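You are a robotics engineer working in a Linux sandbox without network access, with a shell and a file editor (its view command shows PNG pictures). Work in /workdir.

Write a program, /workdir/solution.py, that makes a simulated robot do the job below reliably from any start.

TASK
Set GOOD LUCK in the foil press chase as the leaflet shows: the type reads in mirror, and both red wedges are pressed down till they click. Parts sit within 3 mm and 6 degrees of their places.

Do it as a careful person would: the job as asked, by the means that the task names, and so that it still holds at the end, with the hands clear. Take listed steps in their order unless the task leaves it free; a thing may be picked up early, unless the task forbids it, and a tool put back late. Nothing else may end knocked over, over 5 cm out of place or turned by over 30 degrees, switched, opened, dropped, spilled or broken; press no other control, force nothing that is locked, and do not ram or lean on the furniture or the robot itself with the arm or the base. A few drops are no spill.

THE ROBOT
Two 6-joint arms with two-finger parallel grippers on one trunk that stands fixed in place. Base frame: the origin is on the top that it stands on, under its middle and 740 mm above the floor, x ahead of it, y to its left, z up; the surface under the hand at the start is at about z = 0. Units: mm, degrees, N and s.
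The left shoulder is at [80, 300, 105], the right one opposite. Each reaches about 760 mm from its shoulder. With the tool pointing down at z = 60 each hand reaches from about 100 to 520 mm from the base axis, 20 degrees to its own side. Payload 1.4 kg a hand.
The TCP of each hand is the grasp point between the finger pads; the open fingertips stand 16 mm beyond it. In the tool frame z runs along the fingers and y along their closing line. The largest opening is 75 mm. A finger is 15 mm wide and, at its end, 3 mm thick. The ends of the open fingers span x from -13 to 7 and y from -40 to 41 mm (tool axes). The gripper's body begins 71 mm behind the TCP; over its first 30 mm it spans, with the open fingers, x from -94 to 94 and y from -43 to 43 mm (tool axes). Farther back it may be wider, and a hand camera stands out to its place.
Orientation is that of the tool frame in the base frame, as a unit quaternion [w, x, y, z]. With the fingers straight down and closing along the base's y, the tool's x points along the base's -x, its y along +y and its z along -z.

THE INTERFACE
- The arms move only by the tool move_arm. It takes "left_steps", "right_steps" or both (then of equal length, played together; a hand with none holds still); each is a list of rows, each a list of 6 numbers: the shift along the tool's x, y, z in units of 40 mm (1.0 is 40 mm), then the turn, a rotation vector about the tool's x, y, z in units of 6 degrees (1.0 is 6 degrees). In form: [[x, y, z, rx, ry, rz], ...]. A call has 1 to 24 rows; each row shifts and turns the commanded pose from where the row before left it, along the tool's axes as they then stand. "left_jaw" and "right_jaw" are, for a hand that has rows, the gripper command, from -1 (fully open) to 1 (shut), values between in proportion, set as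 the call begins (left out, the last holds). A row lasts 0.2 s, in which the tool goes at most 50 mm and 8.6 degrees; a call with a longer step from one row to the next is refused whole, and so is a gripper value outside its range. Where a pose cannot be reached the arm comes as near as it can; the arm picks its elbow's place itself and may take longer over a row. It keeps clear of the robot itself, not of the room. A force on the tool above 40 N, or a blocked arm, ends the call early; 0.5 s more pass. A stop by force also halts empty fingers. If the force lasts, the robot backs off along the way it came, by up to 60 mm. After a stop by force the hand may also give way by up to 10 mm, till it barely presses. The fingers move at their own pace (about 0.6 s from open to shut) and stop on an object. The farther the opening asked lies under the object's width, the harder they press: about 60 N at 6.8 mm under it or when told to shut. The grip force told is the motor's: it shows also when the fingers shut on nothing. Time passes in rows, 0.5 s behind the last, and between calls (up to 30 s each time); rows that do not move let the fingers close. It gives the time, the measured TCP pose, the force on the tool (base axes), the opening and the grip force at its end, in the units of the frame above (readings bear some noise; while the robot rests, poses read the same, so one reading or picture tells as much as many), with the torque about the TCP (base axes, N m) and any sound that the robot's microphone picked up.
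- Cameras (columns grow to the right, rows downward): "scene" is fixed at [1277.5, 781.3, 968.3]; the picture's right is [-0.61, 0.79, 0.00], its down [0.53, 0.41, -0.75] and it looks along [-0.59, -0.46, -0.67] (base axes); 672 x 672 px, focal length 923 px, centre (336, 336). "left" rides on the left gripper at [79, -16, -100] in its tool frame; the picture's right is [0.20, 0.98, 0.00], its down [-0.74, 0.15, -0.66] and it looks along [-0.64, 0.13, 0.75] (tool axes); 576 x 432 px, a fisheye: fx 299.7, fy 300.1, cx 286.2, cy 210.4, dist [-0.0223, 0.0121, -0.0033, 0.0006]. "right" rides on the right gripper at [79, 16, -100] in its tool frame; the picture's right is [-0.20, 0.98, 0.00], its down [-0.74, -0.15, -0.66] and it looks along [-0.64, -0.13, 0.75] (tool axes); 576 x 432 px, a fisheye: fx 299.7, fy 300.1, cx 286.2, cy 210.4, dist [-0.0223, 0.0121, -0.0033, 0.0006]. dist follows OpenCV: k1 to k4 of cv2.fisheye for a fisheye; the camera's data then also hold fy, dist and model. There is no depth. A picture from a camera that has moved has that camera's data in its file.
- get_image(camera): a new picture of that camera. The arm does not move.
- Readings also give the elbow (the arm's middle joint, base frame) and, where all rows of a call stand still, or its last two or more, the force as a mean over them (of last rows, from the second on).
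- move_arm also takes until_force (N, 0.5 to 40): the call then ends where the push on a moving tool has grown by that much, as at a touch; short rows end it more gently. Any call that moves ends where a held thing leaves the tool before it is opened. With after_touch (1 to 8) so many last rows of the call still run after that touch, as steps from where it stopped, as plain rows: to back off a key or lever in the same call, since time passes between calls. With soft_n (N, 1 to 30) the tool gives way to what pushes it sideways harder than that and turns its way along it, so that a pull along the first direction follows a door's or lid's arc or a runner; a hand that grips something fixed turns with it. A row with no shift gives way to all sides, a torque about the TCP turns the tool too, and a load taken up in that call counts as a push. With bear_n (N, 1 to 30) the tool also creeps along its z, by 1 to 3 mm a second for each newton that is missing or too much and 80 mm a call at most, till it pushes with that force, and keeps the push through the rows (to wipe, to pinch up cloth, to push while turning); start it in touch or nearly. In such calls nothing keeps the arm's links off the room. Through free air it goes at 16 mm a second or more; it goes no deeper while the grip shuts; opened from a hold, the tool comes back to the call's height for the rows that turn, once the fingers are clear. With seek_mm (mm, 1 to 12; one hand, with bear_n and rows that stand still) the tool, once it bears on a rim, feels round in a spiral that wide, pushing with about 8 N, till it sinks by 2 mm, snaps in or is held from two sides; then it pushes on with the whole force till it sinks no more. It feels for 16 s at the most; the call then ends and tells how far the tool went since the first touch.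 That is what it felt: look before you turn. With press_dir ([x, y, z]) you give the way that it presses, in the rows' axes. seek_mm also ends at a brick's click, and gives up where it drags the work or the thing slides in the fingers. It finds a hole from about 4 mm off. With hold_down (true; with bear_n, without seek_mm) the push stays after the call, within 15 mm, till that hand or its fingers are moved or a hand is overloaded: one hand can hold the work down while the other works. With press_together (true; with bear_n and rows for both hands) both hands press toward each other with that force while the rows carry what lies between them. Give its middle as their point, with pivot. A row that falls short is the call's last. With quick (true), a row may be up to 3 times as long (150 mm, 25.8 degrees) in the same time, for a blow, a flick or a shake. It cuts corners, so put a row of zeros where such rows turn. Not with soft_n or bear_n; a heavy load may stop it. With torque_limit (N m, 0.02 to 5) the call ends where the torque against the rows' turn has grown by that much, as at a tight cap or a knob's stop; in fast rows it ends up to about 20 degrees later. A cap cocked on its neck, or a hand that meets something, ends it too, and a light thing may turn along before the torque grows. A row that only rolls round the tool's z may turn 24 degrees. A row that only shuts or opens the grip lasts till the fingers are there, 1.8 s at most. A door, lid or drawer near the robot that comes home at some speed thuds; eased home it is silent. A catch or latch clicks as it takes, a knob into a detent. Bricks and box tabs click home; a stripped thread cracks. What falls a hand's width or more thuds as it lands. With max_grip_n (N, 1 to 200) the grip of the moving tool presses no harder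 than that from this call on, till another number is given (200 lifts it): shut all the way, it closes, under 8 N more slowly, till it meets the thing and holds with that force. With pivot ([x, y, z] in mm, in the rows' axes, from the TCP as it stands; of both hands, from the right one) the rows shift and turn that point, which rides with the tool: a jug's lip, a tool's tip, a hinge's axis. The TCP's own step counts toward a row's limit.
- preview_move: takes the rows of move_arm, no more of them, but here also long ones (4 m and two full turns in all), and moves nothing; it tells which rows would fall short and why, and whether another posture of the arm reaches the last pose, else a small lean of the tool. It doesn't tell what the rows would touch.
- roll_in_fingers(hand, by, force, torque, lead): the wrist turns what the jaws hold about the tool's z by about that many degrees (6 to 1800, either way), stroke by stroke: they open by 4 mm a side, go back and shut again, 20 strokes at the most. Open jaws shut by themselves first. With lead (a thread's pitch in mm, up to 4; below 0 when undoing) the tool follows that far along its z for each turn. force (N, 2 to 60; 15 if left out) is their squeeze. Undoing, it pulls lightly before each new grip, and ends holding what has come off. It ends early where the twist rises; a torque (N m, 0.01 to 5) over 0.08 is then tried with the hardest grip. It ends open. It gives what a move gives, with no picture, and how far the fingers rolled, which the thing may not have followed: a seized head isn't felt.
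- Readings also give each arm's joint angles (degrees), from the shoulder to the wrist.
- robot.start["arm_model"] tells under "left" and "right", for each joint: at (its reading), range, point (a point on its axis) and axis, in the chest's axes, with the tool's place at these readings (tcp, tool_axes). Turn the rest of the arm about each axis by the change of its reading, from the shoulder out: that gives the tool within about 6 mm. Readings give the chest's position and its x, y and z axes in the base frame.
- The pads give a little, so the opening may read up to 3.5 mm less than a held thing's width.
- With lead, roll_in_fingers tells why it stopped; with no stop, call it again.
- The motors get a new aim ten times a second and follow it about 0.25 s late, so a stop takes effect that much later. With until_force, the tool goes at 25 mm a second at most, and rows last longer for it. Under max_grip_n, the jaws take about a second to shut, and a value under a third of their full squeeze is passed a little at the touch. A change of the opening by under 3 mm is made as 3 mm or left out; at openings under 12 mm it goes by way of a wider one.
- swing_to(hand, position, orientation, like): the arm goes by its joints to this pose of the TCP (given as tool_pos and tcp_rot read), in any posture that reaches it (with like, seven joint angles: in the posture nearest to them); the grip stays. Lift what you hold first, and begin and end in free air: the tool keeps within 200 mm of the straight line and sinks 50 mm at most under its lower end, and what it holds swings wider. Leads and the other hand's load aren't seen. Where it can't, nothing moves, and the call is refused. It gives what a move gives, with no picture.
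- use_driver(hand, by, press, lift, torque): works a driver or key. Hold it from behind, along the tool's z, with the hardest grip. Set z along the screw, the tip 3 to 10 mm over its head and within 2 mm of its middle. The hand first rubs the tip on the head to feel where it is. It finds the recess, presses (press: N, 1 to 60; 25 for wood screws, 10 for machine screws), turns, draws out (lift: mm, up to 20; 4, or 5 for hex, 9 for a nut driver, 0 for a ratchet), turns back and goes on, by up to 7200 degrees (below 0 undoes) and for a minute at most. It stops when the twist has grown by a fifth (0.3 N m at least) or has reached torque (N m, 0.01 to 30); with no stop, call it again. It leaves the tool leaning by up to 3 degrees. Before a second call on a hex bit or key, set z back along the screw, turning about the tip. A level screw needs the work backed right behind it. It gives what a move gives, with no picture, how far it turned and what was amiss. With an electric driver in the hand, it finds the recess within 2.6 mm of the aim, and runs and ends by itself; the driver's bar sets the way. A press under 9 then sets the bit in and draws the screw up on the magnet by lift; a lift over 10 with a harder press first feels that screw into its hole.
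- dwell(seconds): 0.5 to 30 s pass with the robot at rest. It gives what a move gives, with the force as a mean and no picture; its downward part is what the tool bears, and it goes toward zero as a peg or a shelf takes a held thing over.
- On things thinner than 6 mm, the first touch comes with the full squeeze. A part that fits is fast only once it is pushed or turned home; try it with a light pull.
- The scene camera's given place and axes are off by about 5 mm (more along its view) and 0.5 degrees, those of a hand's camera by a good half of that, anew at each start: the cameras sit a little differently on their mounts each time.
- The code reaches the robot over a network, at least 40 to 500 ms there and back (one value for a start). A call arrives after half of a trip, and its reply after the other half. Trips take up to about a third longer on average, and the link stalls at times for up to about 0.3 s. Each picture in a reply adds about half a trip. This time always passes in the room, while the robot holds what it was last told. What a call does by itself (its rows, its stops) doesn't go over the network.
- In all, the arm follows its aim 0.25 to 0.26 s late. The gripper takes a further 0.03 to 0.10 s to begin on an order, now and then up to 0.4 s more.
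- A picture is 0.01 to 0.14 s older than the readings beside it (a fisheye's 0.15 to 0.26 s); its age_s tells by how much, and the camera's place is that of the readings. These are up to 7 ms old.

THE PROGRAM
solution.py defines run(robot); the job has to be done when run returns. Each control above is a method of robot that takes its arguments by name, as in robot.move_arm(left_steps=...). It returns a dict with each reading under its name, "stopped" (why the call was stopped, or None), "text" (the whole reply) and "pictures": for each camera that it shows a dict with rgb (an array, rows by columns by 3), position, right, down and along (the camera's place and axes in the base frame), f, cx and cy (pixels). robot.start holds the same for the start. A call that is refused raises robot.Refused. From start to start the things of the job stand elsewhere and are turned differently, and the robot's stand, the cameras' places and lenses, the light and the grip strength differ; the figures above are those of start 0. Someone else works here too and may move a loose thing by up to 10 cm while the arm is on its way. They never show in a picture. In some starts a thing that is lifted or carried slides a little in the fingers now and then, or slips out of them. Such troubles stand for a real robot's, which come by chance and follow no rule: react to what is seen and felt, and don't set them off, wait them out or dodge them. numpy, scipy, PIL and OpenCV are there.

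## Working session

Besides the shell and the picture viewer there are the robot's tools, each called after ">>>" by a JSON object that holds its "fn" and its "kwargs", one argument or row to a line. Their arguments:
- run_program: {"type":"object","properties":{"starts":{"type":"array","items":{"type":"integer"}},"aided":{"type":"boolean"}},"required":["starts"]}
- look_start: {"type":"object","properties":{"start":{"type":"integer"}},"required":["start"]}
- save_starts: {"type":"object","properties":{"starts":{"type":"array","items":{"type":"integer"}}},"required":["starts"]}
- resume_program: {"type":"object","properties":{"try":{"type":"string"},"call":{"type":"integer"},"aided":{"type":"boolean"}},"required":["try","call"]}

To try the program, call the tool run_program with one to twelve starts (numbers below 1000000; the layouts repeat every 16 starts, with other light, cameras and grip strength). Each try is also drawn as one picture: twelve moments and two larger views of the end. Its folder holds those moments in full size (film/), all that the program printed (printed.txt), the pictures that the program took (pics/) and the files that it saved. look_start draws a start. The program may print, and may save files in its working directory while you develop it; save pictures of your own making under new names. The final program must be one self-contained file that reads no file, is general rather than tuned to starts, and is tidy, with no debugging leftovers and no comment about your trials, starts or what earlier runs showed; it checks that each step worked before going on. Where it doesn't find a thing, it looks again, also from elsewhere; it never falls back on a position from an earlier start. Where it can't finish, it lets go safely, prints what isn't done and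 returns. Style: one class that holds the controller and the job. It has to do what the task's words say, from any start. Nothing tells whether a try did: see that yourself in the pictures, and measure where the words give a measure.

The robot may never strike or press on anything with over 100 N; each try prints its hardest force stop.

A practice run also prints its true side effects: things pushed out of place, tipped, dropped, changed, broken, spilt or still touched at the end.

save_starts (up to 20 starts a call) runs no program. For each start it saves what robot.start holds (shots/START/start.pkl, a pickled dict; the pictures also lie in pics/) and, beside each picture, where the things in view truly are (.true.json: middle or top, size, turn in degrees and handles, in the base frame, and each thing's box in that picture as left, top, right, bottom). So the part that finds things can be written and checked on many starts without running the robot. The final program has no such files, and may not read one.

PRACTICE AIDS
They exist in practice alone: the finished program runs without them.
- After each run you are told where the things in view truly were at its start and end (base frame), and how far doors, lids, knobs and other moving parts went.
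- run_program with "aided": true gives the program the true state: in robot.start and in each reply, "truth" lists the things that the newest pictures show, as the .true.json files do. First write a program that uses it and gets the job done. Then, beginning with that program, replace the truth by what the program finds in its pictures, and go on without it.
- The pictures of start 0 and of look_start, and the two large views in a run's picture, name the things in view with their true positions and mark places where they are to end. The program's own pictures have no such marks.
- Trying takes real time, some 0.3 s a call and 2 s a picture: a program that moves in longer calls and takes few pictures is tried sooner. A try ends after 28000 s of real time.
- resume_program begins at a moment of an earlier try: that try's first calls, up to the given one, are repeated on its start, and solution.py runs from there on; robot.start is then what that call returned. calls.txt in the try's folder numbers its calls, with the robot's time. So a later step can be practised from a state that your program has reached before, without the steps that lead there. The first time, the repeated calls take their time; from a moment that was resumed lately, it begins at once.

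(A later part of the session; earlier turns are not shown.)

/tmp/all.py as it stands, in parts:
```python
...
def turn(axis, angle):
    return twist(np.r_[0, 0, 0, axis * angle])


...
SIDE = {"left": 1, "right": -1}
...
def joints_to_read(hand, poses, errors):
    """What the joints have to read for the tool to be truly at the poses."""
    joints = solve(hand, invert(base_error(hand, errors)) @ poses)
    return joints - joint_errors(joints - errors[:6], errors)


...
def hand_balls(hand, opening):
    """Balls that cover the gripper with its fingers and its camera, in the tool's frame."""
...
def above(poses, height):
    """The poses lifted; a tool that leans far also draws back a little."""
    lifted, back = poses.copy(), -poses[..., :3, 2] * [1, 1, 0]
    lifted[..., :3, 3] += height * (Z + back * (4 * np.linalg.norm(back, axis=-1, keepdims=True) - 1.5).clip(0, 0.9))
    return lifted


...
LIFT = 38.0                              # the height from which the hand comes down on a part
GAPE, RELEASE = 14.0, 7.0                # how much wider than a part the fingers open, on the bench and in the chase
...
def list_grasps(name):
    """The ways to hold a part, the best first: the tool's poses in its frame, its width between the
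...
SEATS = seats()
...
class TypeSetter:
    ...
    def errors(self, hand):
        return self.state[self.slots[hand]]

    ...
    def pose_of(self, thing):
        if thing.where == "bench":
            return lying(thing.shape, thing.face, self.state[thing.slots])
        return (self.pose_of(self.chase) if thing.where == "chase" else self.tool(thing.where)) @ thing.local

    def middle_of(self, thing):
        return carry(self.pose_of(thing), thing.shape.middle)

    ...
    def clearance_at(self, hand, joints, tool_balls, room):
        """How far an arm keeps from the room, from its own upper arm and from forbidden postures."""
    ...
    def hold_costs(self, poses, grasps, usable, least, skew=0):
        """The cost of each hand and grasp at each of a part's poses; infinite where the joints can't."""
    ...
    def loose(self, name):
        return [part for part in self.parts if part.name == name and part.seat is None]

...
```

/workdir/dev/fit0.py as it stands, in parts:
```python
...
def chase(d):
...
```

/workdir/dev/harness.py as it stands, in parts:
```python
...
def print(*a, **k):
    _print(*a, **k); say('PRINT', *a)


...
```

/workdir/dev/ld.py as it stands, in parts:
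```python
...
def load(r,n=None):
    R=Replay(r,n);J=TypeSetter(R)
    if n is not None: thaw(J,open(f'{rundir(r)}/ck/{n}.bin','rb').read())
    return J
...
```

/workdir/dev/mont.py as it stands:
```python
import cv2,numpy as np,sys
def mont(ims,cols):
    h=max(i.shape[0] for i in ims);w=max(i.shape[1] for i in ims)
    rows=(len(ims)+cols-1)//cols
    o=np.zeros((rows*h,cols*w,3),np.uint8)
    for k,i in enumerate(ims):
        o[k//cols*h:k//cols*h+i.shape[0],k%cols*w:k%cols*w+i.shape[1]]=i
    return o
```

```bash
cd /workdir && awk '/set_part spacer/{f=1} f' runs/049_start176/trace.txt | grep -v -E 'preview|checkpoint' | cut -c1-190 | head -50; echo ...; awk '/^\[212\]/{f=1} f' runs/049_start176/trace.txt | grep -v -E 'preview|checkpoint|look|^    ' | cut -c1-170 | head -70
```

```text
[95] 148s > set_part spacer [52.3 22.   6. ]h0
[95] 148s > survey fn [446.42 163.9   16.  ] 300 30 spacer
[95] < survey <spacer> <spacer> cpu 0.0
[95] 148s > plan <spacer> [52.3 22.   6. ]h0 0
[95] < plan None cpu 3.4
[95] 148s > plan <spacer> [52.3 22.   6. ]h0 0
[95] < plan None cpu 2.1
[95] 148s > plan <spacer> [52.3 22.   6. ]h0 15
[95] < plan None cpu 2.8
[95] 148s > plan <spacer> [52.3 22.   6. ]h0 15
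[95] < plan None cpu 2.6
[95] 148s > plan <spacer> [52.3 22.   6. ]h0 -15
[95] < plan None cpu 2.9
[95] 148s > plan <spacer> [52.3 22.   6. ]h0 -15
[95] < plan None cpu 2.1
[95] 148s > plan <spacer> [52.3 22.   6. ]h0 30
[95] < plan None cpu 2.8
[95] 148s > plan <spacer> [52.3 22.   6. ]h0 30
[95] < plan None cpu 2.2
[95] 148s > plan <spacer> [52.3 22.   6. ]h0 -30
[95] < plan None cpu 2.8
[95] 148s > plan <spacer> [52.3 22.   6. ]h0 -30
[95] < plan None cpu 2.0
[95] 148s > plan <spacer> [52.3 22.   6. ]h0 42
[95] < plan None cpu 3.5
[95] 148s > plan <spacer> [52.3 22.   6. ]h0 42
[95] < plan None cpu 2.3
[95] 148s > plan <spacer> [52.3 22.   6. ]h0 -42
[95] < plan None cpu 3.0
[95] 148s > plan <spacer> [52.3 22.   6. ]h0 -42
[95] < plan None cpu 2.2
[95] 148s > drag <spacer>
[95] 148s > plan_nip <spacer> left
[96] < plan_nip <left nip [ 0.  2. 20.] z [-0.01 -0.09 -1.  ] skew -2 stroke [70.  0.  0.]> cpu 0.1
[96] 148s > grip <spacer> <left nip [ 0.  2. 20.] z [-0.01 -0.09 -1.  ] skew -2 stroke [70.  0.  0.]>
  [100] look left [216.5  54.3  60. ]h8 - - O T spacer wedge   0.6s
  [102] look left [215.   53.8  21. ]h8 - -    0.1s
  [105] look left [215.4  55.2  19.9]h8 - - spacer   0.1s
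[106] < grip True cpu 1.0
  [111] look left [284.2  57.1  54. ]h8 - - O T spacer spacer wedge   0.7s
[111] 199s > survey fn [446.63 164.13  16.  ] 300 30 spacer
[111] < survey <spacer> <spacer> cpu 0.0
[111] 199s > plan <spacer> [52.3 22.   6. ]h0 0
[111] < plan None cpu 2.4
[111] 199s > plan <spacer> [52.3 22.   6. ]h0 0
[111] < plan None cpu 2.4
[111] 199s > plan <spacer> [52.3 22.   6. ]h0 15
[111] < plan None cpu 2.6
[111] 199s > plan <spacer> [52.3 22.   6. ]h0 15
[111] < plan None cpu 2.4
...
[212] 554s > survey fn [447.02 164.84  16.  ] 300 30 spacer
[212] < survey <spacer> <spacer> cpu 0.0
[212] 554s > plan <spacer> [52.3 22.   6. ]h0 0
[212] < plan None cpu 1.7
[212] 554s > plan <spacer> [52.3 22.   6. ]h0 0
[212] < plan None cpu 1.9
[212] 554s > plan <spacer> [52.3 22.   6. ]h0 15
[212] < plan None cpu 2.3
[212] 554s > plan <spacer> [52.3 22.   6. ]h0 15
[212] < plan None cpu 2.3
[212] 554s > plan <spacer> [52.3 22.   6. ]h0 -15
[212] < plan None cpu 1.9
[212] 554s > plan <spacer> [52.3 22.   6. ]h0 -15
[212] < plan None cpu 2.0
[212] 554s > plan <spacer> [52.3 22.   6. ]h0 30
[212] < plan None cpu 2.2
[212] 554s > plan <spacer> [52.3 22.   6. ]h0 30
[212] < plan None cpu 2.1
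[212] 554s > plan <spacer> [52.3 22.   6. ]h0 -30
[212] < plan None cpu 2.3
[212] 554s > plan <spacer> [52.3 22.   6. ]h0 -30
[212] < plan None cpu 2.0
[212] 554s > plan <spacer> [52.3 22.   6. ]h0 42
[212] < plan None cpu 2.3
[212] 554s > plan <spacer> [52.3 22.   6. ]h0 42
[212] < plan None cpu 2.1
[212] 554s > plan <spacer> [52.3 22.   6. ]h0 -42
[212] < plan None cpu 2.2
[212] 554s > plan <spacer> [52.3 22.   6. ]h0 -42
[212] < plan None cpu 1.8
[212] 554s > drag <spacer>
[212] 554s > plan_nip <spacer> left
[212] < plan_nip <left nip [-0. -1. 18.] z [ 0.02 -0.1  -0.99] skew 3 stroke [-52.  47.   0.]> cpu 0.1
[212] 554s > grip <spacer> <left nip [-0. -1. 18.] z [ 0.02 -0.1  -0.99] skew 3 stroke [-52.  47.   0.]>
[219] < grip True cpu 0.9
[224] 597s > survey fn [446.97 164.91  16.  ] 300 30 spacer
[224] < survey <spacer> <spacer> cpu 0.0
[224] 597s > plan <spacer> [52.3 22.   6. ]h0 0
[224] < plan None cpu 1.7
[224] 597s > plan <spacer> [52.3 22.   6. ]h0 0
[224] < plan None cpu 1.5
[224] 597s > plan <spacer> [52.3 22.   6. ]h0 15
[224] < plan None cpu 2.0
[224] 597s > plan <spacer> [52.3 22.   6. ]h0 15
[224] < plan None cpu 1.8
[224] 597s > plan <spacer> [52.3 22.   6. ]h0 -15
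[224] < plan None cpu 1.9
[224] 597s > plan <spacer> [52.3 22.   6. ]h0 -15
[224] < plan None cpu 1.8
[224] 597s > plan <spacer> [52.3 22.   6. ]h0 30
[224] < plan None cpu 2.3
[224] 597s > plan <spacer> [52.3 22.   6. ]h0 30
[224] < plan None cpu 2.1
[224] 597s > plan <spacer> [52.3 22.   6. ]h0 -30
[224] < plan None cpu 2.3
[224] 597s > plan <spacer> [52.3 22.   6. ]h0 -30
[224] < plan None cpu 1.7
[224] 597s > plan <spacer> [52.3 22.   6. ]h0 42
[224] < plan None cpu 1.9
[224] 597s > plan <spacer> [52.3 22.   6. ]h0 42
[224] < plan None cpu 2.1
[224] 597s > plan <spacer> [52.3 22.   6. ]h0 -42
[224] < plan None cpu 2.3
[224] 597s > plan <spacer> [52.3 22.   6. ]h0 -42
[224] < plan None cpu 1.7
[224] 597s > drag <spacer>
[224] 597s > plan_nip <spacer> left
[224] < plan_nip <left nip [ 0.  4. 26.] z [-0.02  0.01 -1.  ] skew 1 stroke [ 63. -31.   0.]> cpu 0.1
[224] 597s > grip <spacer> <left nip [ 0.  4. 26.] z [-0.02  0.01 -1.  ] skew 1 stroke [ 63. -31.   0.]>
[234] < grip True cpu 1.0
```

View /workdir/runs/049_start176/film.png

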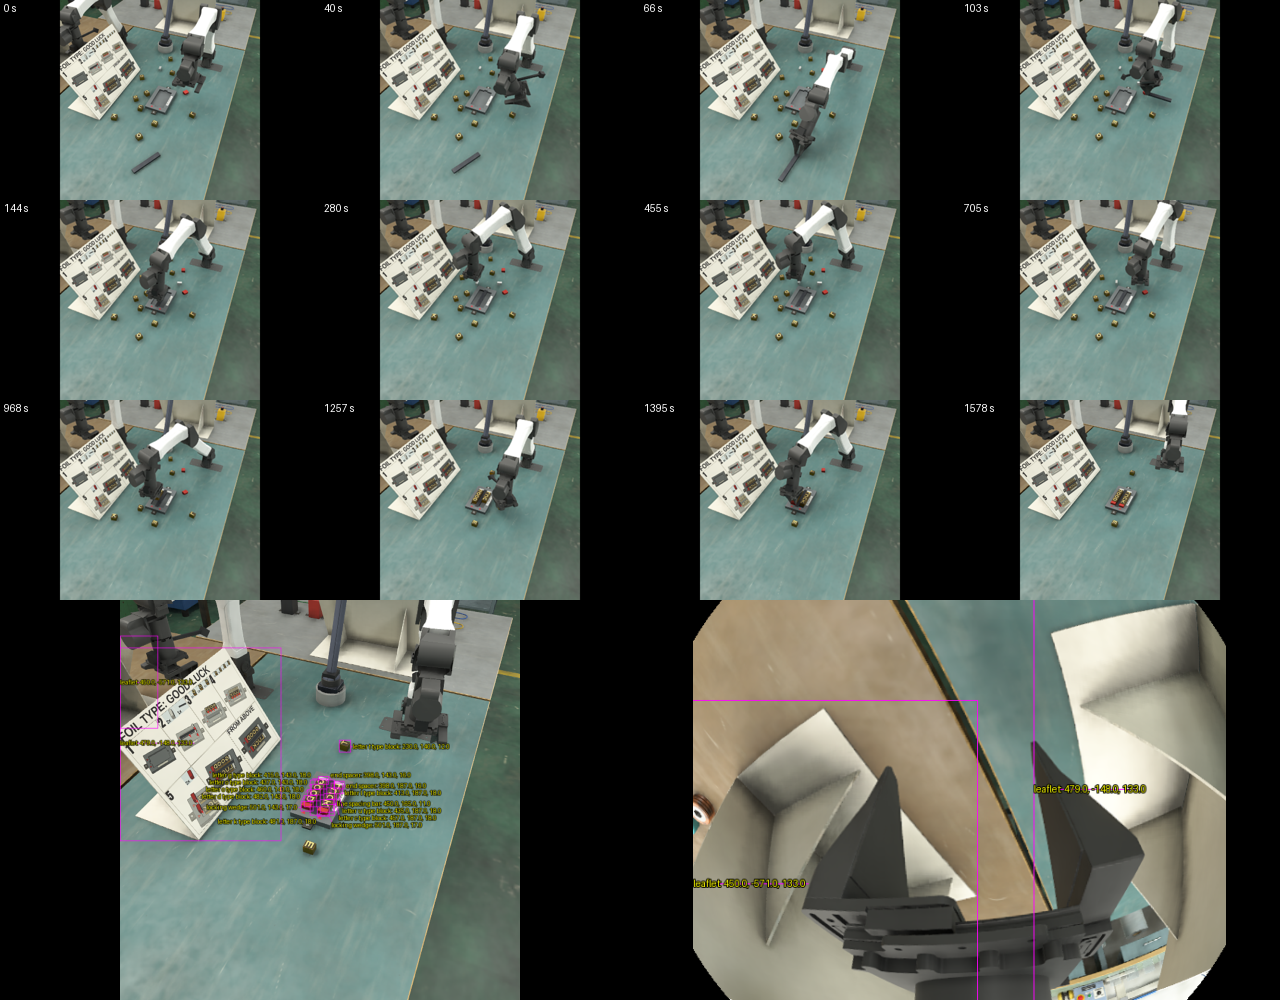

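```bash
cd /workdir && awk '/^\[234\]/{f=1} f' runs/049_start176/trace.txt | grep -v -E 'preview|checkpoint|look|^    |> plan <|< plan None|survey' | cut -c1-170 | head -50; cat dev/py; sed -n 1,80p dev/lib.py; ls runs/049_start176/ck
```

```text
[234] < grip True cpu 1.0
[239] 639s > drag <spacer>
[239] 639s > plan_nip <spacer> left
[239] 639s > plan_nip <spacer> right
[239] 639s > plan_rake <spacer> left
[240] < plan_rake <left rake [391.  72.  31.] z [ 0.58 -0.4  -0.71] y [-0.58  0.4  -0.71] stroke [-48.  13.   0.]> cpu 0.0
[240] 639s > rake <spacer> <left rake [391.  72.  31.] z [ 0.58 -0.4  -0.71] y [-0.58  0.4  -0.71] stroke [-48.  13.   0.]>
[256] < plan <left lean -0 seats True n 1 skew 0 goal [394. 143.]> cpu 1.5
[256] < plan <left lean -0 seats True n 1 skew 0 goal [394. 143.]> cpu 1.7
[256] 694s > grip <spacer> <left lean -0 seats True n 1 skew 0 goal [394. 143.]>
[264] < grip True cpu 1.0
[265] 708s > insert <spacer> [52.3 22.   6. ]h0 [394.5 143.2   6. ]h-0
[267] 711s > enter <spacer> [52.3 22.   6. ]h0 0
[276] < enter True cpu 0.2
[280] 731s > verify <spacer> 4
[280] < verify True cpu 0.0
[280] SEATED spacer [-0.3 -0.4  0.4 -0.5  1.7 -0.1]
[280] 731s > set_part spacer [ 52.3 -22.    6. ]h0
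[280] < plan <left lean -0 seats True n 1 skew 0 goal [395. 187.]> cpu 1.9
[280] 731s > grip <spacer> <left lean -0 seats True n 1 skew 0 goal [395. 187.]>
[286] < grip True cpu 0.8
[287] 744s > insert <spacer> [ 52.3 -22.    6. ]h0 [394.6 187.2   6. ]h180
[289] 747s > enter <spacer> [ 52.3 -22.    6. ]h0 0
[298] < enter True cpu 0.2
[302] 768s > verify <spacer> 4
[302] < verify True cpu 0.0
[302] SEATED spacer [-0.3 -0.9  0.1 -1.7  1.7  1. ]
[302] 768s > set_part G [35.4 22.   6. ]h0
[302] < plan <left lean 20 seats False n 2 skew 0 goal [455. 275.]> cpu 2.1
[302] 768s > grip <G> <left lean 20 seats False n 2 skew 0 goal [455. 275.]>
[308] < grip True cpu 0.7
[309] 780s > set_down <G> [455. 275.   0.]h-90
[317] < plan <left lean -0 seats True n 1 skew 0 goal [411. 143.]> cpu 2.0
[317] 791s > grip <G> <left lean -0 seats True n 1 skew 0 goal [411. 143.]>
[325] < grip True cpu 1.1
[326] 808s > insert <G> [35.4 22.   6. ]h0 [411.4 142.9   6. ]h180
[328] 812s > enter <G> [35.4 22.   6. ]h0 0
[337] < enter True cpu 0.2
[341] 832s > verify <G> 4
[341] < verify True cpu 0.0
[341] SEATED G [ 0.2 -0.1  1.5  1.2  0.2 -1.2]
[341] 832s > set_part O [13. 22.  6.]h0
[341] < plan <left lean 45 seats False n 2 skew 0 goal [455. 275.]> cpu 1.9
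[341] < plan <left lean 5 seats True n 1 skew 0 goal [434. 143.]> cpu 2.6
[341] 832s > grip <O> <left lean 5 seats True n 1 skew 0 goal [434. 143.]>
[350] < grip True cpu 0.8
[351] 849s > insert <O> [13. 22.  6.]h0 [433.8 142.6   6. ]h-0
[353] 852s > enter <O> [13. 22.  6.]h0 0
[363] < enter True cpu 0.3
[367] 875s > verify <O> 4
#!/bin/bash
# runs a script with ld.py loaded, output capped
f=$1; shift; (echo "exec(open('/workdir/dev/ld.py').read())"; cat $f) > /tmp/_run_$$.py
python /tmp/_run_$$.py "$@" > /tmp/_out_$$.txt 2> /tmp/_err_$$.txt; cut -c1-${W:-200} /tmp/_out_$$.txt | ${T:-head} -n ${N:-60}; tail -n 6 /tmp/_err_$$.txt | cut -c1-200; rm -f /tmp/_run_$$.py /tmp/_out_$$.txt /tmp/_err_$$.txt
import glob,pickle,json,sys
sys.path.insert(0,'/workdir/dev')
from mont import mont
for _f in sorted(glob.glob('/workdir/src/[a-d]_*.py')): exec(compile(open(_f).read(),_f,'exec'))
np.set_printoptions(precision=2,suppress=True,linewidth=170)
def crop(view,pose,shape,r=50,s=4,draw=True,others=(),txt=None):
    c=pixels_of(view,pose,shape.middle);o=np.round(c-r).astype(int)
    M=np.float32([[s,0,(-o[0]+.5)*s-.5],[0,s,(-o[1]+.5)*s-.5]])
    im=cv2.warpAffine(view.image,M,(int(2*r*s),int(2*r*s)),flags=cv2.INTER_CUBIC).clip(0,255).astype(np.uint8)[:,:,::-1].copy()
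    if draw:
        for a in visible_edges(view,shape,pose,others).pixels: cv2.circle(im,tuple(np.round(((a-o+.5)*s-.5)*16).astype(int)),16,(255,255,0),-1,cv2.LINE_AA,4)
    if txt: cv2.putText(im,txt,(3,14),0,.5,(0,255,255))
    return im
def truth_name(t):
    n=t['name'].split();return n[1].upper() if n[0]=='letter' else n[-1]
def truth_pose(t):
    T=shift(*t['centre'][:2])@turn(Z,t['yaw'])
    return T@shift(10.5,0,7)@turn(Y,-90) if truth_name(t)=='wedge' and t['tilt']>45 else T
28.bin
280.bin
302.bin
341.bin
367.bin
440.bin
464.bin
508.bin
539.bin
586.bin
650.bin
729.bin
95.bin
```

```bash
cd /workdir && cat src/c_shapes.py | sed -n 1,400p | grep -n -E "^def |^[A-Z_, ]+ =" | head -80; cat src/b_arm.py | grep -n -E "^def |^[A-Z_, ]+ ="
```

```text
5:LIGHT = np.array([1, 1, 1]) / 3
6:WARM = np.array([0.7, 0, -0.7])
7:RED = np.array([0.7, -0.7, 0])
8:NONE = np.zeros(3)
9:ANY = np.full(3, 9.0)                    # stands for a step of any colour
10:GOLD = np.array([1, 0, -0.6])
12:RIM, FLOOR = 16.0, 6.0                   # heights of the chase's top and of its pocket's floor
13:OUTER, POCKET, NOTCH = (82.5, 54.0), (58.3, 35.0), (64.7, 9.2)       # half sizes
14:ROW = 22.0                               # a row's distance from the chase's middle
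15:DEPTH = 25.0                             # of every part, across its row
16:BRASS, BODY, FACE = 20.6, 21.8, 23.0     # heights of a type block's brass, of its shoulder and of its letter
17:STROKE = 3.6
20:def arc(x, y, half_width, half_height, start, end):
26:TYPE = {
39:def edge(start, end, left, right, outline=NONE, crease=NONE, spacing=2.5, margin=1.2, most=99):
50:def ring(corners):
54:def rectangle(left, right, near, far, z):
58:def decal(corners, channel):
63:def solid(corners):
69:def box(left, right, near, far, bottom, top):
73:def part_shape(kind, levels, outline, crease=NONE, extra=(), spacing=2.5):
89:def block(width, depth, height):
94:def stroke_distance(points, strokes):
106:def letter_edges(strokes):
121:def type_shape(width, strokes):
128:def chase_shape():
151:def leaflet_shape():
171:FINGER = np.array([(6.1, 21.46, -45), (6.07, 7.54, -11.62), (6.02, 2.81, 15.26), (6.02, -0.1, 15.26),
175:def fingers_shape(opening):
194:CHASE, LEAFLET = chase_shape(), leaflet_shape()
195:LABEL = [box(-35, 35, -50, -38.8, RIM - 0.1, RIM + 0.2)]
197:POLE = [box(-46, 46, -46, 46, 0, 95), box(-160, 28, -28, 28, 0, 600)]
198:PLATES = [box(24, 96, 199 * side, 401 * side, 0, 4) for side in SIDE.values()]
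199:TURRETS = [solid([carry(shift(*root + 3 * X) @ turn(Z, angle), (46, 19, z))
201:SHAPES = {name: type_shape(*TYPE[name]) for name in TYPE}
209:def letter_pattern(strokes):
215:GRAIN = 0.8                              # mm to a pixel of the letters' patterns
216:PATTERNS = {name: letter_pattern(strokes) for name, (_, strokes) in TYPE.items()}
218:FACES = [np.eye(4), turn(Y, 90), turn(Y, -90), turn(X, 90), turn(X, -90), turn(X, 180)]
221:def lying(shape, face, place):
229:def is_upright(pose):
233:def tipped(shape, pose, axis, angle):
239:def distance(points, others):
245:def place_of(shape, pose):
252:def is_level(shape, pose):
259:PAD = TIP - 4                            # where the pads bear, along the tool's z
260:PAD_POINTS = np.array([(x, 0, z) for x in np.linspace(-7, 5.5, 6) for z in TIP - np.linspace(0.5, 9.5, 6)])
261:LIFT = 38.0                              # the height from which the hand comes down on a part
262:GAPE, RELEASE = 14.0, 7.0                # how much wider than a part the fingers open, on the bench and in the chase
263:DRAG, RAKE = 70.0, 50.0                  # how far a part is drawn over the bench in one stroke, nipped and raked
264:BERTHS = (32, 22, 12)                    # how far an arm keeps from the leaflet's stand: by choice, and at the least
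265:PRESS = 33                               # the force, in N, at which pressing on a wedge is given up
266:TWO_WAY = ("O", "bar", "spacer", "wedge")        # parts that may sit either way round
269:def overhang(shape, tools, way):
277:def list_grasps(name):
306:def make_nips(shape, face, draws):
328:def skewed(tools, angles):
335:def cheapest_chain(costs, goals, fits):
354:PARKED = (-12, 225, 150)
355:BENCH = np.array([(x, y, 12) for x in range(30, 860, 25) for y in range(-575, 576, 25)
357:ROLLS = (-90, -45, 0, 45, 90)
358:STANDS = [*product(range(-30, 91, 15), (220, 300, 380, 460), (90, 130), ROLLS, (-20, 0, 25)),
362:def seats():
373:SEATS = seats()
374:NAMES = [name for name, _ in SEATS]
3:SIDE = {"left": 1, "right": -1}
4:OTHER = {"left": "right", "right": "left"}
5:ROOT = {hand: np.array([60.0, 300 * side, 0]) for hand, side in SIDE.items()}
6:LOWEST = np.array([-148, -88, 2, -88, 2, -118])
7:HIGHEST = np.array([173, 118, 175, 88, 178, 118])
8:STIFFNESS = np.array([80, 80, 80, 10, 10, 10])           # N m to the radian
9:UPPER_ARM, FOREARM, WRIST, HAND = 264.0, (245.0, 0, 60.0), 74.0, (44.0, 0, 166.25)
10:DOWN = np.diag([-1.0, 1, -1, 1])
11:TIP = 15.3                               # the fingertips' distance beyond the TCP
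12:WIDEST = 75.0
13:MOUNT = {"left": twist([78.8, -16.45, -99.95, -34.3, -27.97, 74.73]),
17:def arm_frames(hand, joints):
27:def solve(hand, poses):
46:def leeway(joints):
52:def pushing(hand, joints, force):
61:def is_cramped(hand, joints):
67:def sweep(hand, start, goal):
81:def rows_between(poses):
88:ERROR_MEANS = np.r_[[0] * 18, 0.2, 0.1, 1.6, -0.7]
89:ERROR_SIZES = np.r_[1, 1, 1, 2.5, 2.5, 3, [0.12] * 6, 20, 20, 20, 0.8, 0.8, 0.3, 0.4, 0.4, 0.7, 0.5]
90:PLAY, BASE, GIVE = slice(6, 12), slice(12, 18), slice(18, 22)
93:def joint_errors(joints, errors):
101:def base_error(hand, errors):
105:def true_frames(hand, joints, errors):
110:def joints_to_read(hand, poses, errors):
117:LINK_BALLS = ([(0, 0, z, 44) for z in (80, 160, 220)],
123:FINGER_RIM = np.array([(6, -45, 2, 22), (6, -26, 1.5, 14), (6, -11.6, 1.1, 7.6), (6, -3, 0.7, 6.2), (6, 6, 0.4, 4.6),
129:def hand_balls(hand, opening):
138:def carry_balls(pose, balls):
143:def arm_balls(frames, tool_balls):
147:def aimed(hand, swing, reach, height, roll=0, lean=0, outward=0):
153:def above(poses, height):
160:def clearance(balls, room):
```

```bash
cd /workdir; cat dev/ld.py; sed -n 259,353p src/c_shapes.py; sed -n 120,200p dev/harness.py
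```

```text
import sys,glob,pickle,time
sys.path.insert(0,'/workdir/dev')
from mont import mont
open('/tmp/all.py','w').write(''.join(open(f).read() for f in sorted(glob.glob('/workdir/src/[a-z]_*.py'))));exec(compile(open('/tmp/all.py').read(),'/tmp/all.py','exec'))
_src=dict(globals())
exec(compile(open('/workdir/dev/harness.py').read(),'/workdir/dev/harness.py','exec'))
TRACE_FILE='/dev/stdout';DBG='/tmp/dbg'
print=_print
def say(*a,**k): print(*a)
def checkpoint(J): pass
def rundir(r): return sorted(glob.glob(f'/workdir/runs/{r}*'))[-1]
def unstrip(r):
    r=dict(r);r['pictures']={c:{**p,'rgb':cv2.imdecode(p['rgb'],1)} for c,p in r.get('pictures',{}).items()};return r
class Replay:
    class Refused(Exception): pass
    def __init__(s,r,n=None):
        s.log=pickle.load(open(rundir(r)+'/log.pkl','rb'));s.start=unstrip(s.log[0][2])
        cks=[int(f.split('/')[-1][:-4]) for f in glob.glob(rundir(r)+'/ck/*.bin')]
        src=open(rundir(r)+'/solution.py').read()
        s.base=int(src.split('STATE_CALL=')[-1]) if 'STATE_CALL=' in src else 0
        s.n=s.base if n is None else n
    def at(s,n): return s.log[n-s.base]
    def __getattr__(s,name):
        def call(**k):
            s.n+=1;nm,kk,r=s.at(s.n)
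            assert nm==name,(s.n,nm,name)
            return unstrip(r)
        return call
def load(r,n=None):
    R=Replay(r,n);J=TypeSetter(R)
    if n is not None: thaw(J,open(f'{rundir(r)}/ck/{n}.bin','rb').read())
    return J
def goto(J,n):
    """takes the readings of the last move before call n"""
    k=n-1
    while J.robot.at(k)[0] in ('get_image','preview_move'): k-=1
    J.take_reply(J.robot.at(k)[2]);J.robot.n=n-1
    for h in SIDE: J.jaw[h]=J.reply[h+'_opening']

def looks(r):
    """yields (n, J, hand, args) with J as it was before each look"""
    global SAVE_LOOKS
    SAVE_LOOKS=False
    R=Replay(r);J=TypeSetter(R)
    for n,(blob,hand,a) in pickle.load(open(rundir(r)+'/looks.pkl','rb')).items():
        thaw(J,blob);R.n=n-1;R.log[n-R.base]
        yield n,J,hand,[(J.parts[x[0]] if x else None) if isinstance(x,list) else x for x in a]
PAD = TIP - 4                            # where the pads bear, along the tool's z
PAD_POINTS = np.array([(x, 0, z) for x in np.linspace(-7, 5.5, 6) for z in TIP - np.linspace(0.5, 9.5, 6)])
LIFT = 38.0                              # the height from which the hand comes down on a part
GAPE, RELEASE = 14.0, 7.0                # how much wider than a part the fingers open, on the bench and in the chase
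DRAG, RAKE = 70.0, 50.0                  # how far a part is drawn over the bench in one stroke, nipped and raked
BERTHS = (32, 22, 12)                    # how far an arm keeps from the leaflet's stand: by choice, and at the least
PRESS = 33                               # the force, in N, at which pressing on a wedge is given up
TWO_WAY = ("O", "bar", "spacer", "wedge")        # parts that may sit either way round


def overhang(shape, tools, way):
    """How far the fingers at these poses in a part's frame stand out over its neighbour on one side."""
    rim = np.array([(x, 0, TIP - back) for back in np.arange(0, 25, 0.5) for x in (7, -9 - 0.8 * back)])
    x, _, z = np.moveaxis(rim @ np.swapaxes(tools[..., :3, :3], -1, -2) + tools[..., None, :3, 3], -1, 0)
    return np.where(z < FACE + 0.5, way * x, 0).max(-1) - shape.size[0] / 2


@cache
def list_grasps(name):
    """The ways to hold a part, the best first: the tool's poses in its frame, its width between the
    pads, a cost, and whether the hold serves on each of its faces and for seating it."""
    shape = SHAPES[name]
    holds = []
    for across, axes in enumerate([np.eye(4), turn(Z, 90), turn(X, 90)][:1 if name == "bar" else 3]):
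        length, width, height = np.abs(shape.size @ axes[:3, :3])
        alongs = (0, 20, 40, 58) if name == "bar" else (0, 5) if across else (0, 3, 5, 6.3, 7.5)
        ups = (1.3, 3) if name == "bar" else (0, height / 2 - 6, 6 - height / 2, height / 2 - 3, 3 - height / 2)
        ups += (height / 2 - 2,) * (name == "wedge" and not across)
        for along, up, flip, lean in product({way * a for a in alongs for way in (1, -1)}, ups, (0, 180),
                                             range(-180, 180, 5)):
            pose = shift(along, 0, up) @ turn(Z, flip) @ turn(Y, lean) @ DOWN @ shift(z=-PAD)
            x, _, z = carry(pose, PAD_POINTS).T
            bite = np.mean((np.abs(x) < length / 2) & (np.abs(z) < height / 2))
            if bite > 0.4:
                holds.append((3 * (1 - bite) + 5 * abs(along) / length + across, shift(*shape.middle) @ axes @ pose,
                              width, not across and abs(lean) <= (30 if name == "wedge" else 25) and abs(along) < 30))
    costs, poses, widths, seating = map(np.array, zip(*sorted(holds, key=lambda hold: hold[0])))
    balls, on_face = hand_balls("left", 40), []
    for face in range(len(FACES)):
        tools = lying(shape, face, (0, 0, 0)) @ poses
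        lowest = (tools[:, 2, :3] @ balls[:, :3].T + tools[:, 2, 3:] - balls[:, 3]).min(1)
        on_face.append((lowest > 1.55) & (np.abs(tools[:, 2, 1]) < 0.1))
    allowed = {"type": 0, "wedge": -1.0}.get(shape.kind, np.inf)
    seating = [seating & (overhang(shape, poses, way) < allowed) for way in (1, -1)]
    return Record(poses=poses, widths=widths, costs=costs, on_face=np.array(on_face), seating=seating)


def make_nips(shape, face, draws):
    """Holds with the very fingertips, canted and askew, from rows of seven numbers between -1 and 1.

    Such a hold can draw a part along; its fault tells by how much it misses the part or meets the bench."""
    size = np.abs(FACES[face][:3, :3]) @ shape.size
    across = np.where(size[:2].max() > 30, size[1] > 30, draws[:, 0] > 0).astype(int)
    length, width = size[across], size[1 - across]
    skews, cant, lean = (draws[:, 4:] * [35, 35, 55]).T
    poses = euler("ZXY", np.c_[180 * (draws[:, 1] > 0), cant, lean]) @ DOWN @ shift(z=-PAD)
    poses[:, 0, 3] += draws[:, 2] * (length / 2 + 3)
    poses[:, 2, 3] += (draws[:, 3] + 1) * size[2] / 2
    pads = (PAD_POINTS @ poses[:, :3, :3].transpose(0, 2, 1) + poses[:, None, :3, 3]
            + np.multiply.outer((0.5, -0.5), width[:, None] * poses[:, :3, 1])[:, :, None])
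    inside = np.minimum(length[:, None] / 2 - np.abs(pads[..., 0]), size[2] - pads[..., 2])
    bite = np.sort(inside)[..., -4].min(0)
    balls = hand_balls("left", size[:2].min() + GAPE)
    lowest = (poses[:, 2, :3] @ balls[:, :3].T + poses[:, 2, 3:] - balls[:, 3]).min(1)
    return Record(poses=invert(lying(shape, face, (0, 0, 0))) @ euler("Z", 90 * across[:, None]) @ poses,
                  widths=width, skews=skews, faults=(2 - bite).clip(0) + (1.5 - lowest).clip(0),
                  costs=(skews / 25) ** 2 + (cant / 15) ** 2 + (lean / 40) ** 2 - bite.clip(0, 6) / 2)


def skewed(tools, angles):
    """Tool poses turned about the upright through their pads."""
    turned = euler("Z", np.asarray(angles)[..., None]) @ tools
    turned[..., :3, 3] = (tools @ [0, 0, PAD, 1])[..., :3] - PAD * turned[..., :3, 2]
    return turned


def cheapest_chain(costs, goals, fits):
    """The cheapest way from row 0 to a goal row, by turns along a row and a column: (row, column) pairs that fit."""
    rows, columns = np.nonzero(np.isfinite(costs))
    graph = csr_matrix((costs[rows, columns], (rows, len(costs) + columns)), (sum(costs.shape),) * 2)
    for _ in range(400):
        before = dijkstra(graph, False, list(goals), True, limit=1000, min_only=True)[1]
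        chain = [0]
        while before[chain[-1]] >= 0:
            chain.append(before[chain[-1]])
        links = [(min(pair), max(pair) - len(costs)) for pair in zip(chain, chain[1:])]
        faults = [link for link in links if not fits(*link)]
        if not faults:
            return links
        for row, column in faults:
            graph[row, len(costs) + column] = 2000
    return []


# Where a hand waits, the points of the bench that are searched, and the stands from which it is done.


def freeze(J):
    d = dict(vars(J)); d.pop('robot'); d.pop('mishaps'); d['stands'] = []
    d['views'] = {c: Record(**{k: x for k, x in vars(v).items() if k in ('bend', 'focal', 'centre', 'camera')}) for c, v in J.views.items()}
    import copy
    d = copy.copy(d); memo = {}
    def cp(t):
        if t is None: return None
        if id(t) not in memo: memo[id(t)] = Record(**{**vars(t), 'seen': None, 'shape': None})
        return memo[id(t)]
    d['parts'] = [cp(p) for p in J.parts]; d['chase'] = cp(J.chase); d['leaflet'] = cp(J.leaflet)
    d['held'] = {h: cp(p) for h, p in J.held.items()}
    d['reply'] = {k: x for k, x in J.reply.items() if k != 'pictures'}
    return zlib.compress(pickle.dumps(d), 1)


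def thaw(J, blob):
    vars(J).update(pickle.loads(zlib.decompress(blob)))
    for k in ('swings', 'dead_ends', 'forbidden'): vars(J).setdefault(k, {h: [] for h in SIDE})
    for p in J.parts: p.shape = SHAPES[p.name]; p.clicked = getattr(p, 'clicked', False); p.sure = getattr(p, 'sure', True)
    J.chase.shape = CHASE; J.chase.sure = True
    if J.leaflet: J.leaflet.shape = LEAFLET; J.leaflet.sure = True


def checkpoint(J):
    os.makedirs('ck', exist_ok=True)
    open(f'ck/{J.robot.n}.bin', 'wb').write(freeze(J)); say(f'[{J.robot.n}] checkpoint')


_lead = TypeSetter.lead
def lead(J, part, *a, **k):
    r = _lead(J, part, *a, **k); h = part.where; seat = J.dev_seat
    if np.linalg.norm(J.offset(part, seat)[:3]) < 25: say(f'    [{J.robot.n}] stage', part.name, 'at', J.offset(part, seat).round(1), 'F', (J.pose_of(J.chase)[:3, :3].T @ J.reply[h + '_wrist_force']).round(1), 'open', J.reply[h + '_opening'])
    return r
TypeSetter.lead = lead
_send = TypeSetter.send
def send(J, *a, **k):
    try: return _send(J, *a, **k)
    except RuntimeError as e: say(f'[{J.robot.n}] !!', e); raise
TypeSetter.send = send
_set_part = TypeSetter.set_part
def set_part(J, *a):
    if J.is_set(a[1]): return
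    checkpoint(J); J.dev_seat = a[1]
    r = _set_part(J, *a)
    for p in J.parts:
        if p.seat is a[1] or p.seat is not None and (p.seat == a[1]).all(): say(f'[{J.robot.n}] SEATED', p.name, J.offset(p, p.seat).round(1))
    return r
TypeSetter.set_part = set_part
_held = TypeSetter.find_held
def find_held(J, view, *a):
    p = J.held[view.camera]; g = p.grip; r = _held(J, view, *a)
    if p.where in SIDE: say('    held', p.name, p.seen is view, untwist(about(-PAD * Z, p.local @ invert(g))).round(1), 'WIDE' * (g is not p.grip))
    return r
TypeSetter.find_held = find_held


def experiment(J):
    J.do_job()


def run(robot):
    R = Logged(robot)
    J = TypeSetter(R)
    try:
        if STATE:
            thaw(J, base64.b64decode(STATE)); R.n = STATE_CALL
        experiment(J)
    except Exception:
        say(traceback.format_exc()); print(traceback.format_exc()[-600:])
    finally:
        try: show_map(J)
        except Exception: pass
        pickle.dump(R.log, open('log.pkl', 'wb')); pickle.dump(LOOKS, open('looks.pkl', 'wb'))


_fit_fallen = fit_fallen
def fit_fallen(view, name, point, others):
    t0 = time.process_time(); f = _fit_fallen(view, name, point, others); shape = SHAPES[name]
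    say('    fallen?', point[:2].round(), f and (carry(f.pose, shape.middle).round(1), 'up', f.pose[2, :3].round(2), 'face', place_of(shape, f.pose)[0], round(float(f.score), 2), round(f.quality, 2)), f'{time.process_time() - t0:.1f}s')
```

```bash
cd /workdir && cat > dev/t_seat.py <<'EOF'
J=load('049_start176',95)
name,seat=SEATS[1]
part=J.loose('spacer')[0]
for p in J.parts: print(p.name,p.where,J.middle_of(p).round(1))
print('chase',J.state[J.chase.slots],'leaflet',J.state[J.leaflet.slots],'forbidden',J.forbidden,'dead',J.dead_ends)
grasps=list_grasps('spacer')
for hand in SIDE:
  room=J.room(hand,part,parked=True)
  for yaw,usable in zip((0,180),grasps.seating):
    pose=J.pose_of(J.chase)@seat@turn(Z,yaw)
    c=J.hold_costs(pose[None],grasps,usable,4).reshape(2,-1)[list(SIDE).index(hand)]
    idx=np.nonzero(np.isfinite(c))[0]
    best=[]
    for i in idx:
        tool=pose@grasps.poses[i];balls=hand_balls(hand,grasps.widths[i]+RELEASE)
        best.append((min(J.clearance_at(hand,joints_to_read(hand,above(tool,h),J.errors(hand)),balls,room) for h in (0,12,LIFT)),i))
    print(hand,yaw,len(idx),[(round(float(a),1),int(i)) for a,i in sorted(best)[::-1][:6]])
    if best:
        a,i=max(best);tool=pose@grasps.poses[i];balls=hand_balls(hand,grasps.widths[i]+RELEASE)
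        print(tool.round(2))
        for t in J.parts+[J.leaflet]:
            r=J.room(hand,t,parked=True)
            v=min(J.clearance_at(hand,joints_to_read(hand,above(tool,h),J.errors(hand)),balls,r) for h in (0,12,LIFT))
            if v>a+.05: print('  without',t.name,J.middle_of(t).round(),round(v,1))
EOF
dev/py dev/t_seat.py
```

```text
D bench [441.5  76.4  10.9]
L bench [486.9 343.6  10.9]
K bench [648.6   4.6  10.9]
G bench [498.1  40.4  10.9]
C bench [547.2  93.7  10.9]
O bench [700.  164.4  10.9]
E bench [607.1 198.7  10.9]
wedge bench [348.  259.6   7. ]
O bench [335.4  -7.   10.9]
T bench [227.1 139.   10.9]
spacer bench [216.3  55.7   9.5]
spacer bench [295.8 207.9   9.5]
wedge bench [172.3 188.4   7. ]
U bench [101.4  77.8  10.9]
bar chase [447.4 164.   10.7]
chase [446.42 163.9  179.87] leaflet [476.24 -55.16 179.6 ] forbidden {'left': [], 'right': []} dead {'left': [], 'right': []}
left 0 258 [(-0.3, 4544), (-0.5, 1074), (-0.5, 4545), (-0.5, 6108), (-0.6, 4501), (-0.6, 1075)]
[[ -1.     0.     0.   397.07]
 [  0.     1.     0.   142.02]
 [  0.     0.    -1.    33.3 ]
 [  0.     0.     0.     1.  ]]
  without bar [447. 164.  11.] 1.2
left 180 258 [(-0.3, 4489), (-0.5, 1063), (-0.5, 4490), (-0.5, 6165), (-0.6, 4542), (-0.6, 1064)]
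[[ -1.     0.     0.   397.07]
 [  0.     1.     0.   142.02]
 [  0.     0.    -1.    33.3 ]
 [  0.     0.     0.     1.  ]]
  without bar [447. 164.  11.] 1.2
right 0 0 []
right 180 0 []
```

```bash
cd /workdir && grep -E 'SEATED bar' runs/04[1-9]*/trace.txt | awk -F'SEATED bar' '{print $2}' | head -80 | paste - - ; sed -n 201,208p src/c_shapes.py; sed -n 128,150p src/c_shapes.py; sed -n 360,376p src/c_shapes.py; grep -E 'stage bar|SEATED bar|enter <bar' runs/049_start176/trace.txt runs/049_start173/trace.txt | cut -c1-170
```

```text
 [-0.7  1.  -1.4  3.  -0.2 -0.1]	 [-2.7 -0.2 -0.7 -2.4 -1.3  0.1]
 [ 0.6 -0.2 -0.   0.   0.3  0.1]	 [-0.4 -0.2 -0.  -0.   0.3  0.1]
 [-1.3 -0.2 -0.1 -0.8  0.4 -0.1]	 [-0.1  0.1 -0.3  1.3  0.4  0. ]
 [ 1.6 -0.4 -0.  -0.5  0.7 -0.1]	 [ 0.6 -0.1 -0.1 -0.4 -0.2 -0.1]
 [ 0.3 -0.1  0.1 -0.5 -0.8  0. ]	 [-1.9 -0.4 -0.4 -1.5 -0.1 -0. ]
 [-0.1  0.  -0.2  1.   0.7  0.1]	 [-1.7 -0.3  0.1 -0.7 -0.6 -0.1]
 [ 0.4 -0.2 -0.4 -1.6  1.6 -0.2]	 [-0.  -0.4  0.  -0.  -0.5 -0.1]
 [-0.1 -0.2 -0.1 -0.4  0.3  0.2]	 [-4.6  0.5  2.6  2.   3.2 -0.8]
 [-0.3  0.3 -0.2  1.5  2.   0.3]	 [-0.3 -0.3  0.2 -1.2 -0.8 -0.2]
 [-0.8 -0.2 -0.3 -1.5 -2.2 -0.1]	 [-0.3  0.1 -0.2  0.9  1.8  0.2]
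 [ 0.3 -0.2  0.2 -0.9  2.3  0. ]	 [ 0.4 -0.4 -0.  -0.4 -0.7  0. ]
 [ 0.7 -0.  -0.   0.2  1.1  0.2]	 [-0.   0.  -0.   0.1 -0.2 -0.2]
 [ 0.7 -0.2  0.   0.  -0.4  0.1]	
SHAPES = {name: type_shape(*TYPE[name]) for name in TYPE}
SHAPES["block"] = part_shape("type", block(22, DEPTH, BODY), WARM)
SHAPES["spacer"] = part_shape("spacer", block(12, DEPTH, 19), ANY, ANY, spacing=2)
SHAPES["spacer"].edges[:, 0] = (SHAPES["spacer"].edges[:, 0] - 9.5 * Z) * [0.98, 0.99, 0.935] + 9.5 * Z    # bevelled
SHAPES["bar"] = part_shape("bar", block(129, 18, 10), RED - LIGHT, spacing=1.5)
SHAPES["wedge"] = part_shape("wedge", [(9.5, 23.2, 0), (13.9, DEPTH, 7), (13.9, DEPTH, 20.4)], RED, ANY)


def chase_shape():
    """The chase with its label and marks. Its pairs are two points and the colour step between them."""
    (ox, oy), (px, py), (nx, ny) = OUTER, POCKET, NOTCH
    half = [(px, -py), (px, -ny), (nx, -ny), (nx, ny), (px, ny), (px, py)]
    pocket = [(x, y, RIM) for x, y in half + [(-x, -y) for x, y in half]][::-1]
    rows = decal(rectangle(-35, 35, -50, -38.8, RIM + 0.2), LIGHT)
    for y in (ROW, -ROW):
        rows += decal([(-73.9, y - 6.1, RIM + 0.2), (-62.8, y, RIM + 0.2), (-73.9, y + 6.1, RIM + 0.2)], RED)
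    for corners, outline in ((rectangle(-ox, ox, -oy, oy, RIM), RED), (pocket, LIGHT)):
        for start, end in ring(np.array(corners)):
            rows += edge(start, end, Z, np.cross(unit(end - start), Z), outline, LIGHT, spacing=3)
    solids = [box(-ox, ox, -oy, oy, 0, FLOOR - 2)]
    for side in (1, -1):
        solids += [box(-ox, ox, side * py, side * oy, 0, RIM), box(side * nx, side * ox, -oy, oy, 0, RIM),
                   box(side * px, side * ox, ny, oy, 0, RIM), box(side * px, side * ox, -ny, -oy, 0, RIM),
                   box(side * ox, side * 106, -12, 12, 0, 7)]
    pairs = [((x, y * (oy - 9), RIM), (x, y * (oy + 16), 8), 8 * RED) for x in range(-72, 73, 24) for y in (1, -1)]
    pairs += [((x * (ox - 10), y, RIM), (x * (ox + 16), y, 8), 8 * RED) for y in (-44, -26, 26, 44) for x in (1, -1)]
    pairs += [((x, -44.5, RIM), (x, 44.5, RIM), 2.5 * LIGHT) for x in range(-27, 28, 9)]
    return Record(edges=np.array(rows, float), solids=solids, middle=RIM * Z, kind="chase", pairs=np.array(pairs),
                  grain=(9, 10))




def seats():
    """The parts in the leaflet's order, each with its place in the chase."""
    places = [("bar", shift(z=FLOOR))] + [("spacer", shift(POCKET[0] - 6, y, FLOOR)) for y in (ROW, -ROW)]
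    for word, y in (("GOOD", ROW), ("LUCK", -ROW)):
        end = POCKET[0] - 12
        for name in word:
            places.append((name, shift(end - TYPE[name][0] / 2, y, FLOOR)))
            end -= TYPE[name][0] + 0.3
    return places + [("wedge", shift(7.3 - POCKET[0], y, FLOOR)) for y in (ROW, -ROW)]


SEATS = seats()
NAMES = [name for name, _ in SEATS]


runs/049_start176/trace.txt:[83] 131s > enter <bar> [0. 0. 6.]h0 0
runs/049_start176/trace.txt:    [84] stage bar at [-1.9 -2.9 17.4 -8.1  3.4  0. ] F [-0.   0.6 -2.1] open 17.5
runs/049_start176/trace.txt:    [86] stage bar at [-3.3 -2.4 11.9 -8.   3.7  0.1] F [-1.3 -0.1 -0.9] open 17.5
runs/049_start176/trace.txt:    [87] stage bar at [ 0.5  0.3 10.2 -9.2  4.2 -0.2] F [-1.2 -1.9 -1.6] open 17.5
runs/049_start176/trace.txt:    [88] stage bar at [ 0.8 -1.7  7.7 -9.   0.9  0.6] F [ 0.9 -1.5 -1.7] open 17.5
runs/049_start176/trace.txt:    [89] stage bar at [ 0.8 -0.   6.4 -8.8  0.4 -0.6] F [ 4.4 -2.6 -2.8] open 17.5
runs/049_start176/trace.txt:    [90] stage bar at [-0.5 -1.4  1.4 -1.  -0.2 -0.2] F [-1.7  1.3 -1.4] open 17.5
runs/049_start176/trace.txt:    [91] stage bar at [-1.1 -1.2 -1.3 -0.7  0.  -0.2] F [-0.8 -0.4 -0.8] open 17.5
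runs/049_start176/trace.txt:[95] SEATED bar [-0.8 -0.2 -0.3 -1.5 -2.2 -0.1]
runs/049_start173/trace.txt:[40] 68s > enter <bar> [0. 0. 6.]h0 0
runs/049_start173/trace.txt:    [41] stage bar at [-2.4 -3.4 19.4 -7.9  3.6  0.2] F [-0.3 -0.9 -0.7] open 17.2
runs/049_start173/trace.txt:    [45] stage bar at [-4.9 -1.9 13.8 -8.   3.8  0.3] F [-1.  -0.3  0.1] open 17.2
runs/049_start173/trace.txt:    [46] stage bar at [-1.1  0.9 11.5 -8.8  4.2  0.5] F [-2.3 -1.2 -0.4] open 17.2
runs/049_start173/trace.txt:    [47] stage bar at [ 1.3 -0.8  8.  -8.5  0.8  1.1] F [ 0.4 -1.2 -1.8] open 17.2
runs/049_start173/trace.txt:    [48] stage bar at [ 1.1  1.4  7.3 -8.7  0.4 -0.5] F [-0.5 -1.1  0.4] open 17.2
runs/049_start173/trace.txt:    [49] stage bar at [-2.4 -0.1  5.1 -0.8  0.4 -0.2] F [-0.6 -0.2 -0.8] open 17.2
runs/049_start173/trace.txt:    [50] stage bar at [-5.9 -0.   4.1 -0.6  1.5 -0.1] F [-1.5  2.3  1. ] open 17.2
runs/049_start173/trace.txt:[52] 84s > enter <bar> [0. 0. 6.]h0 1
runs/049_start173/trace.txt:    [53] stage bar at [-5.7 -3.3 22.4 -7.7  4.   0.2] F [ 1.   0.5 -1.5] open 17.2
runs/049_start173/trace.txt:    [56] stage bar at [-5.3 -3.1  9.9 -7.8  3.6  0.3] F [ 1.2 -0.3 -1.6] open 17.2
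runs/049_start173/trace.txt:    [57] stage bar at [-4.5  0.8 11.1 -9.   4.8  0.6] F [-4.1 -1.2 -0.8] open 17.2
runs/049_start173/trace.txt:    [58] stage bar at [-4.8 -0.5  8.1 -8.9  2.   1.4] F [-0.3 -1.9 -2.9] open 17.2
runs/049_start173/trace.txt:    [59] stage bar at [-4.7  2.1  6.9 -8.8  1.7 -0.8] F [-1.7  0.1 -2. ] open 17.2
runs/049_start173/trace.txt:    [60] stage bar at [-4.3  0.1  3.6 -1.3  1.1 -0.1] F [-0.8  0.8 -0.7] open 17.2
runs/049_start173/trace.txt:    [61] stage bar at [-5.5  0.2  2.9 -1.2  1.3 -0.3] F [0.1 1.  2.7] open 17.2
runs/049_start173/trace.txt:[65] SEATED bar [-4.6  0.5  2.6  2.   3.2 -0.8]
```

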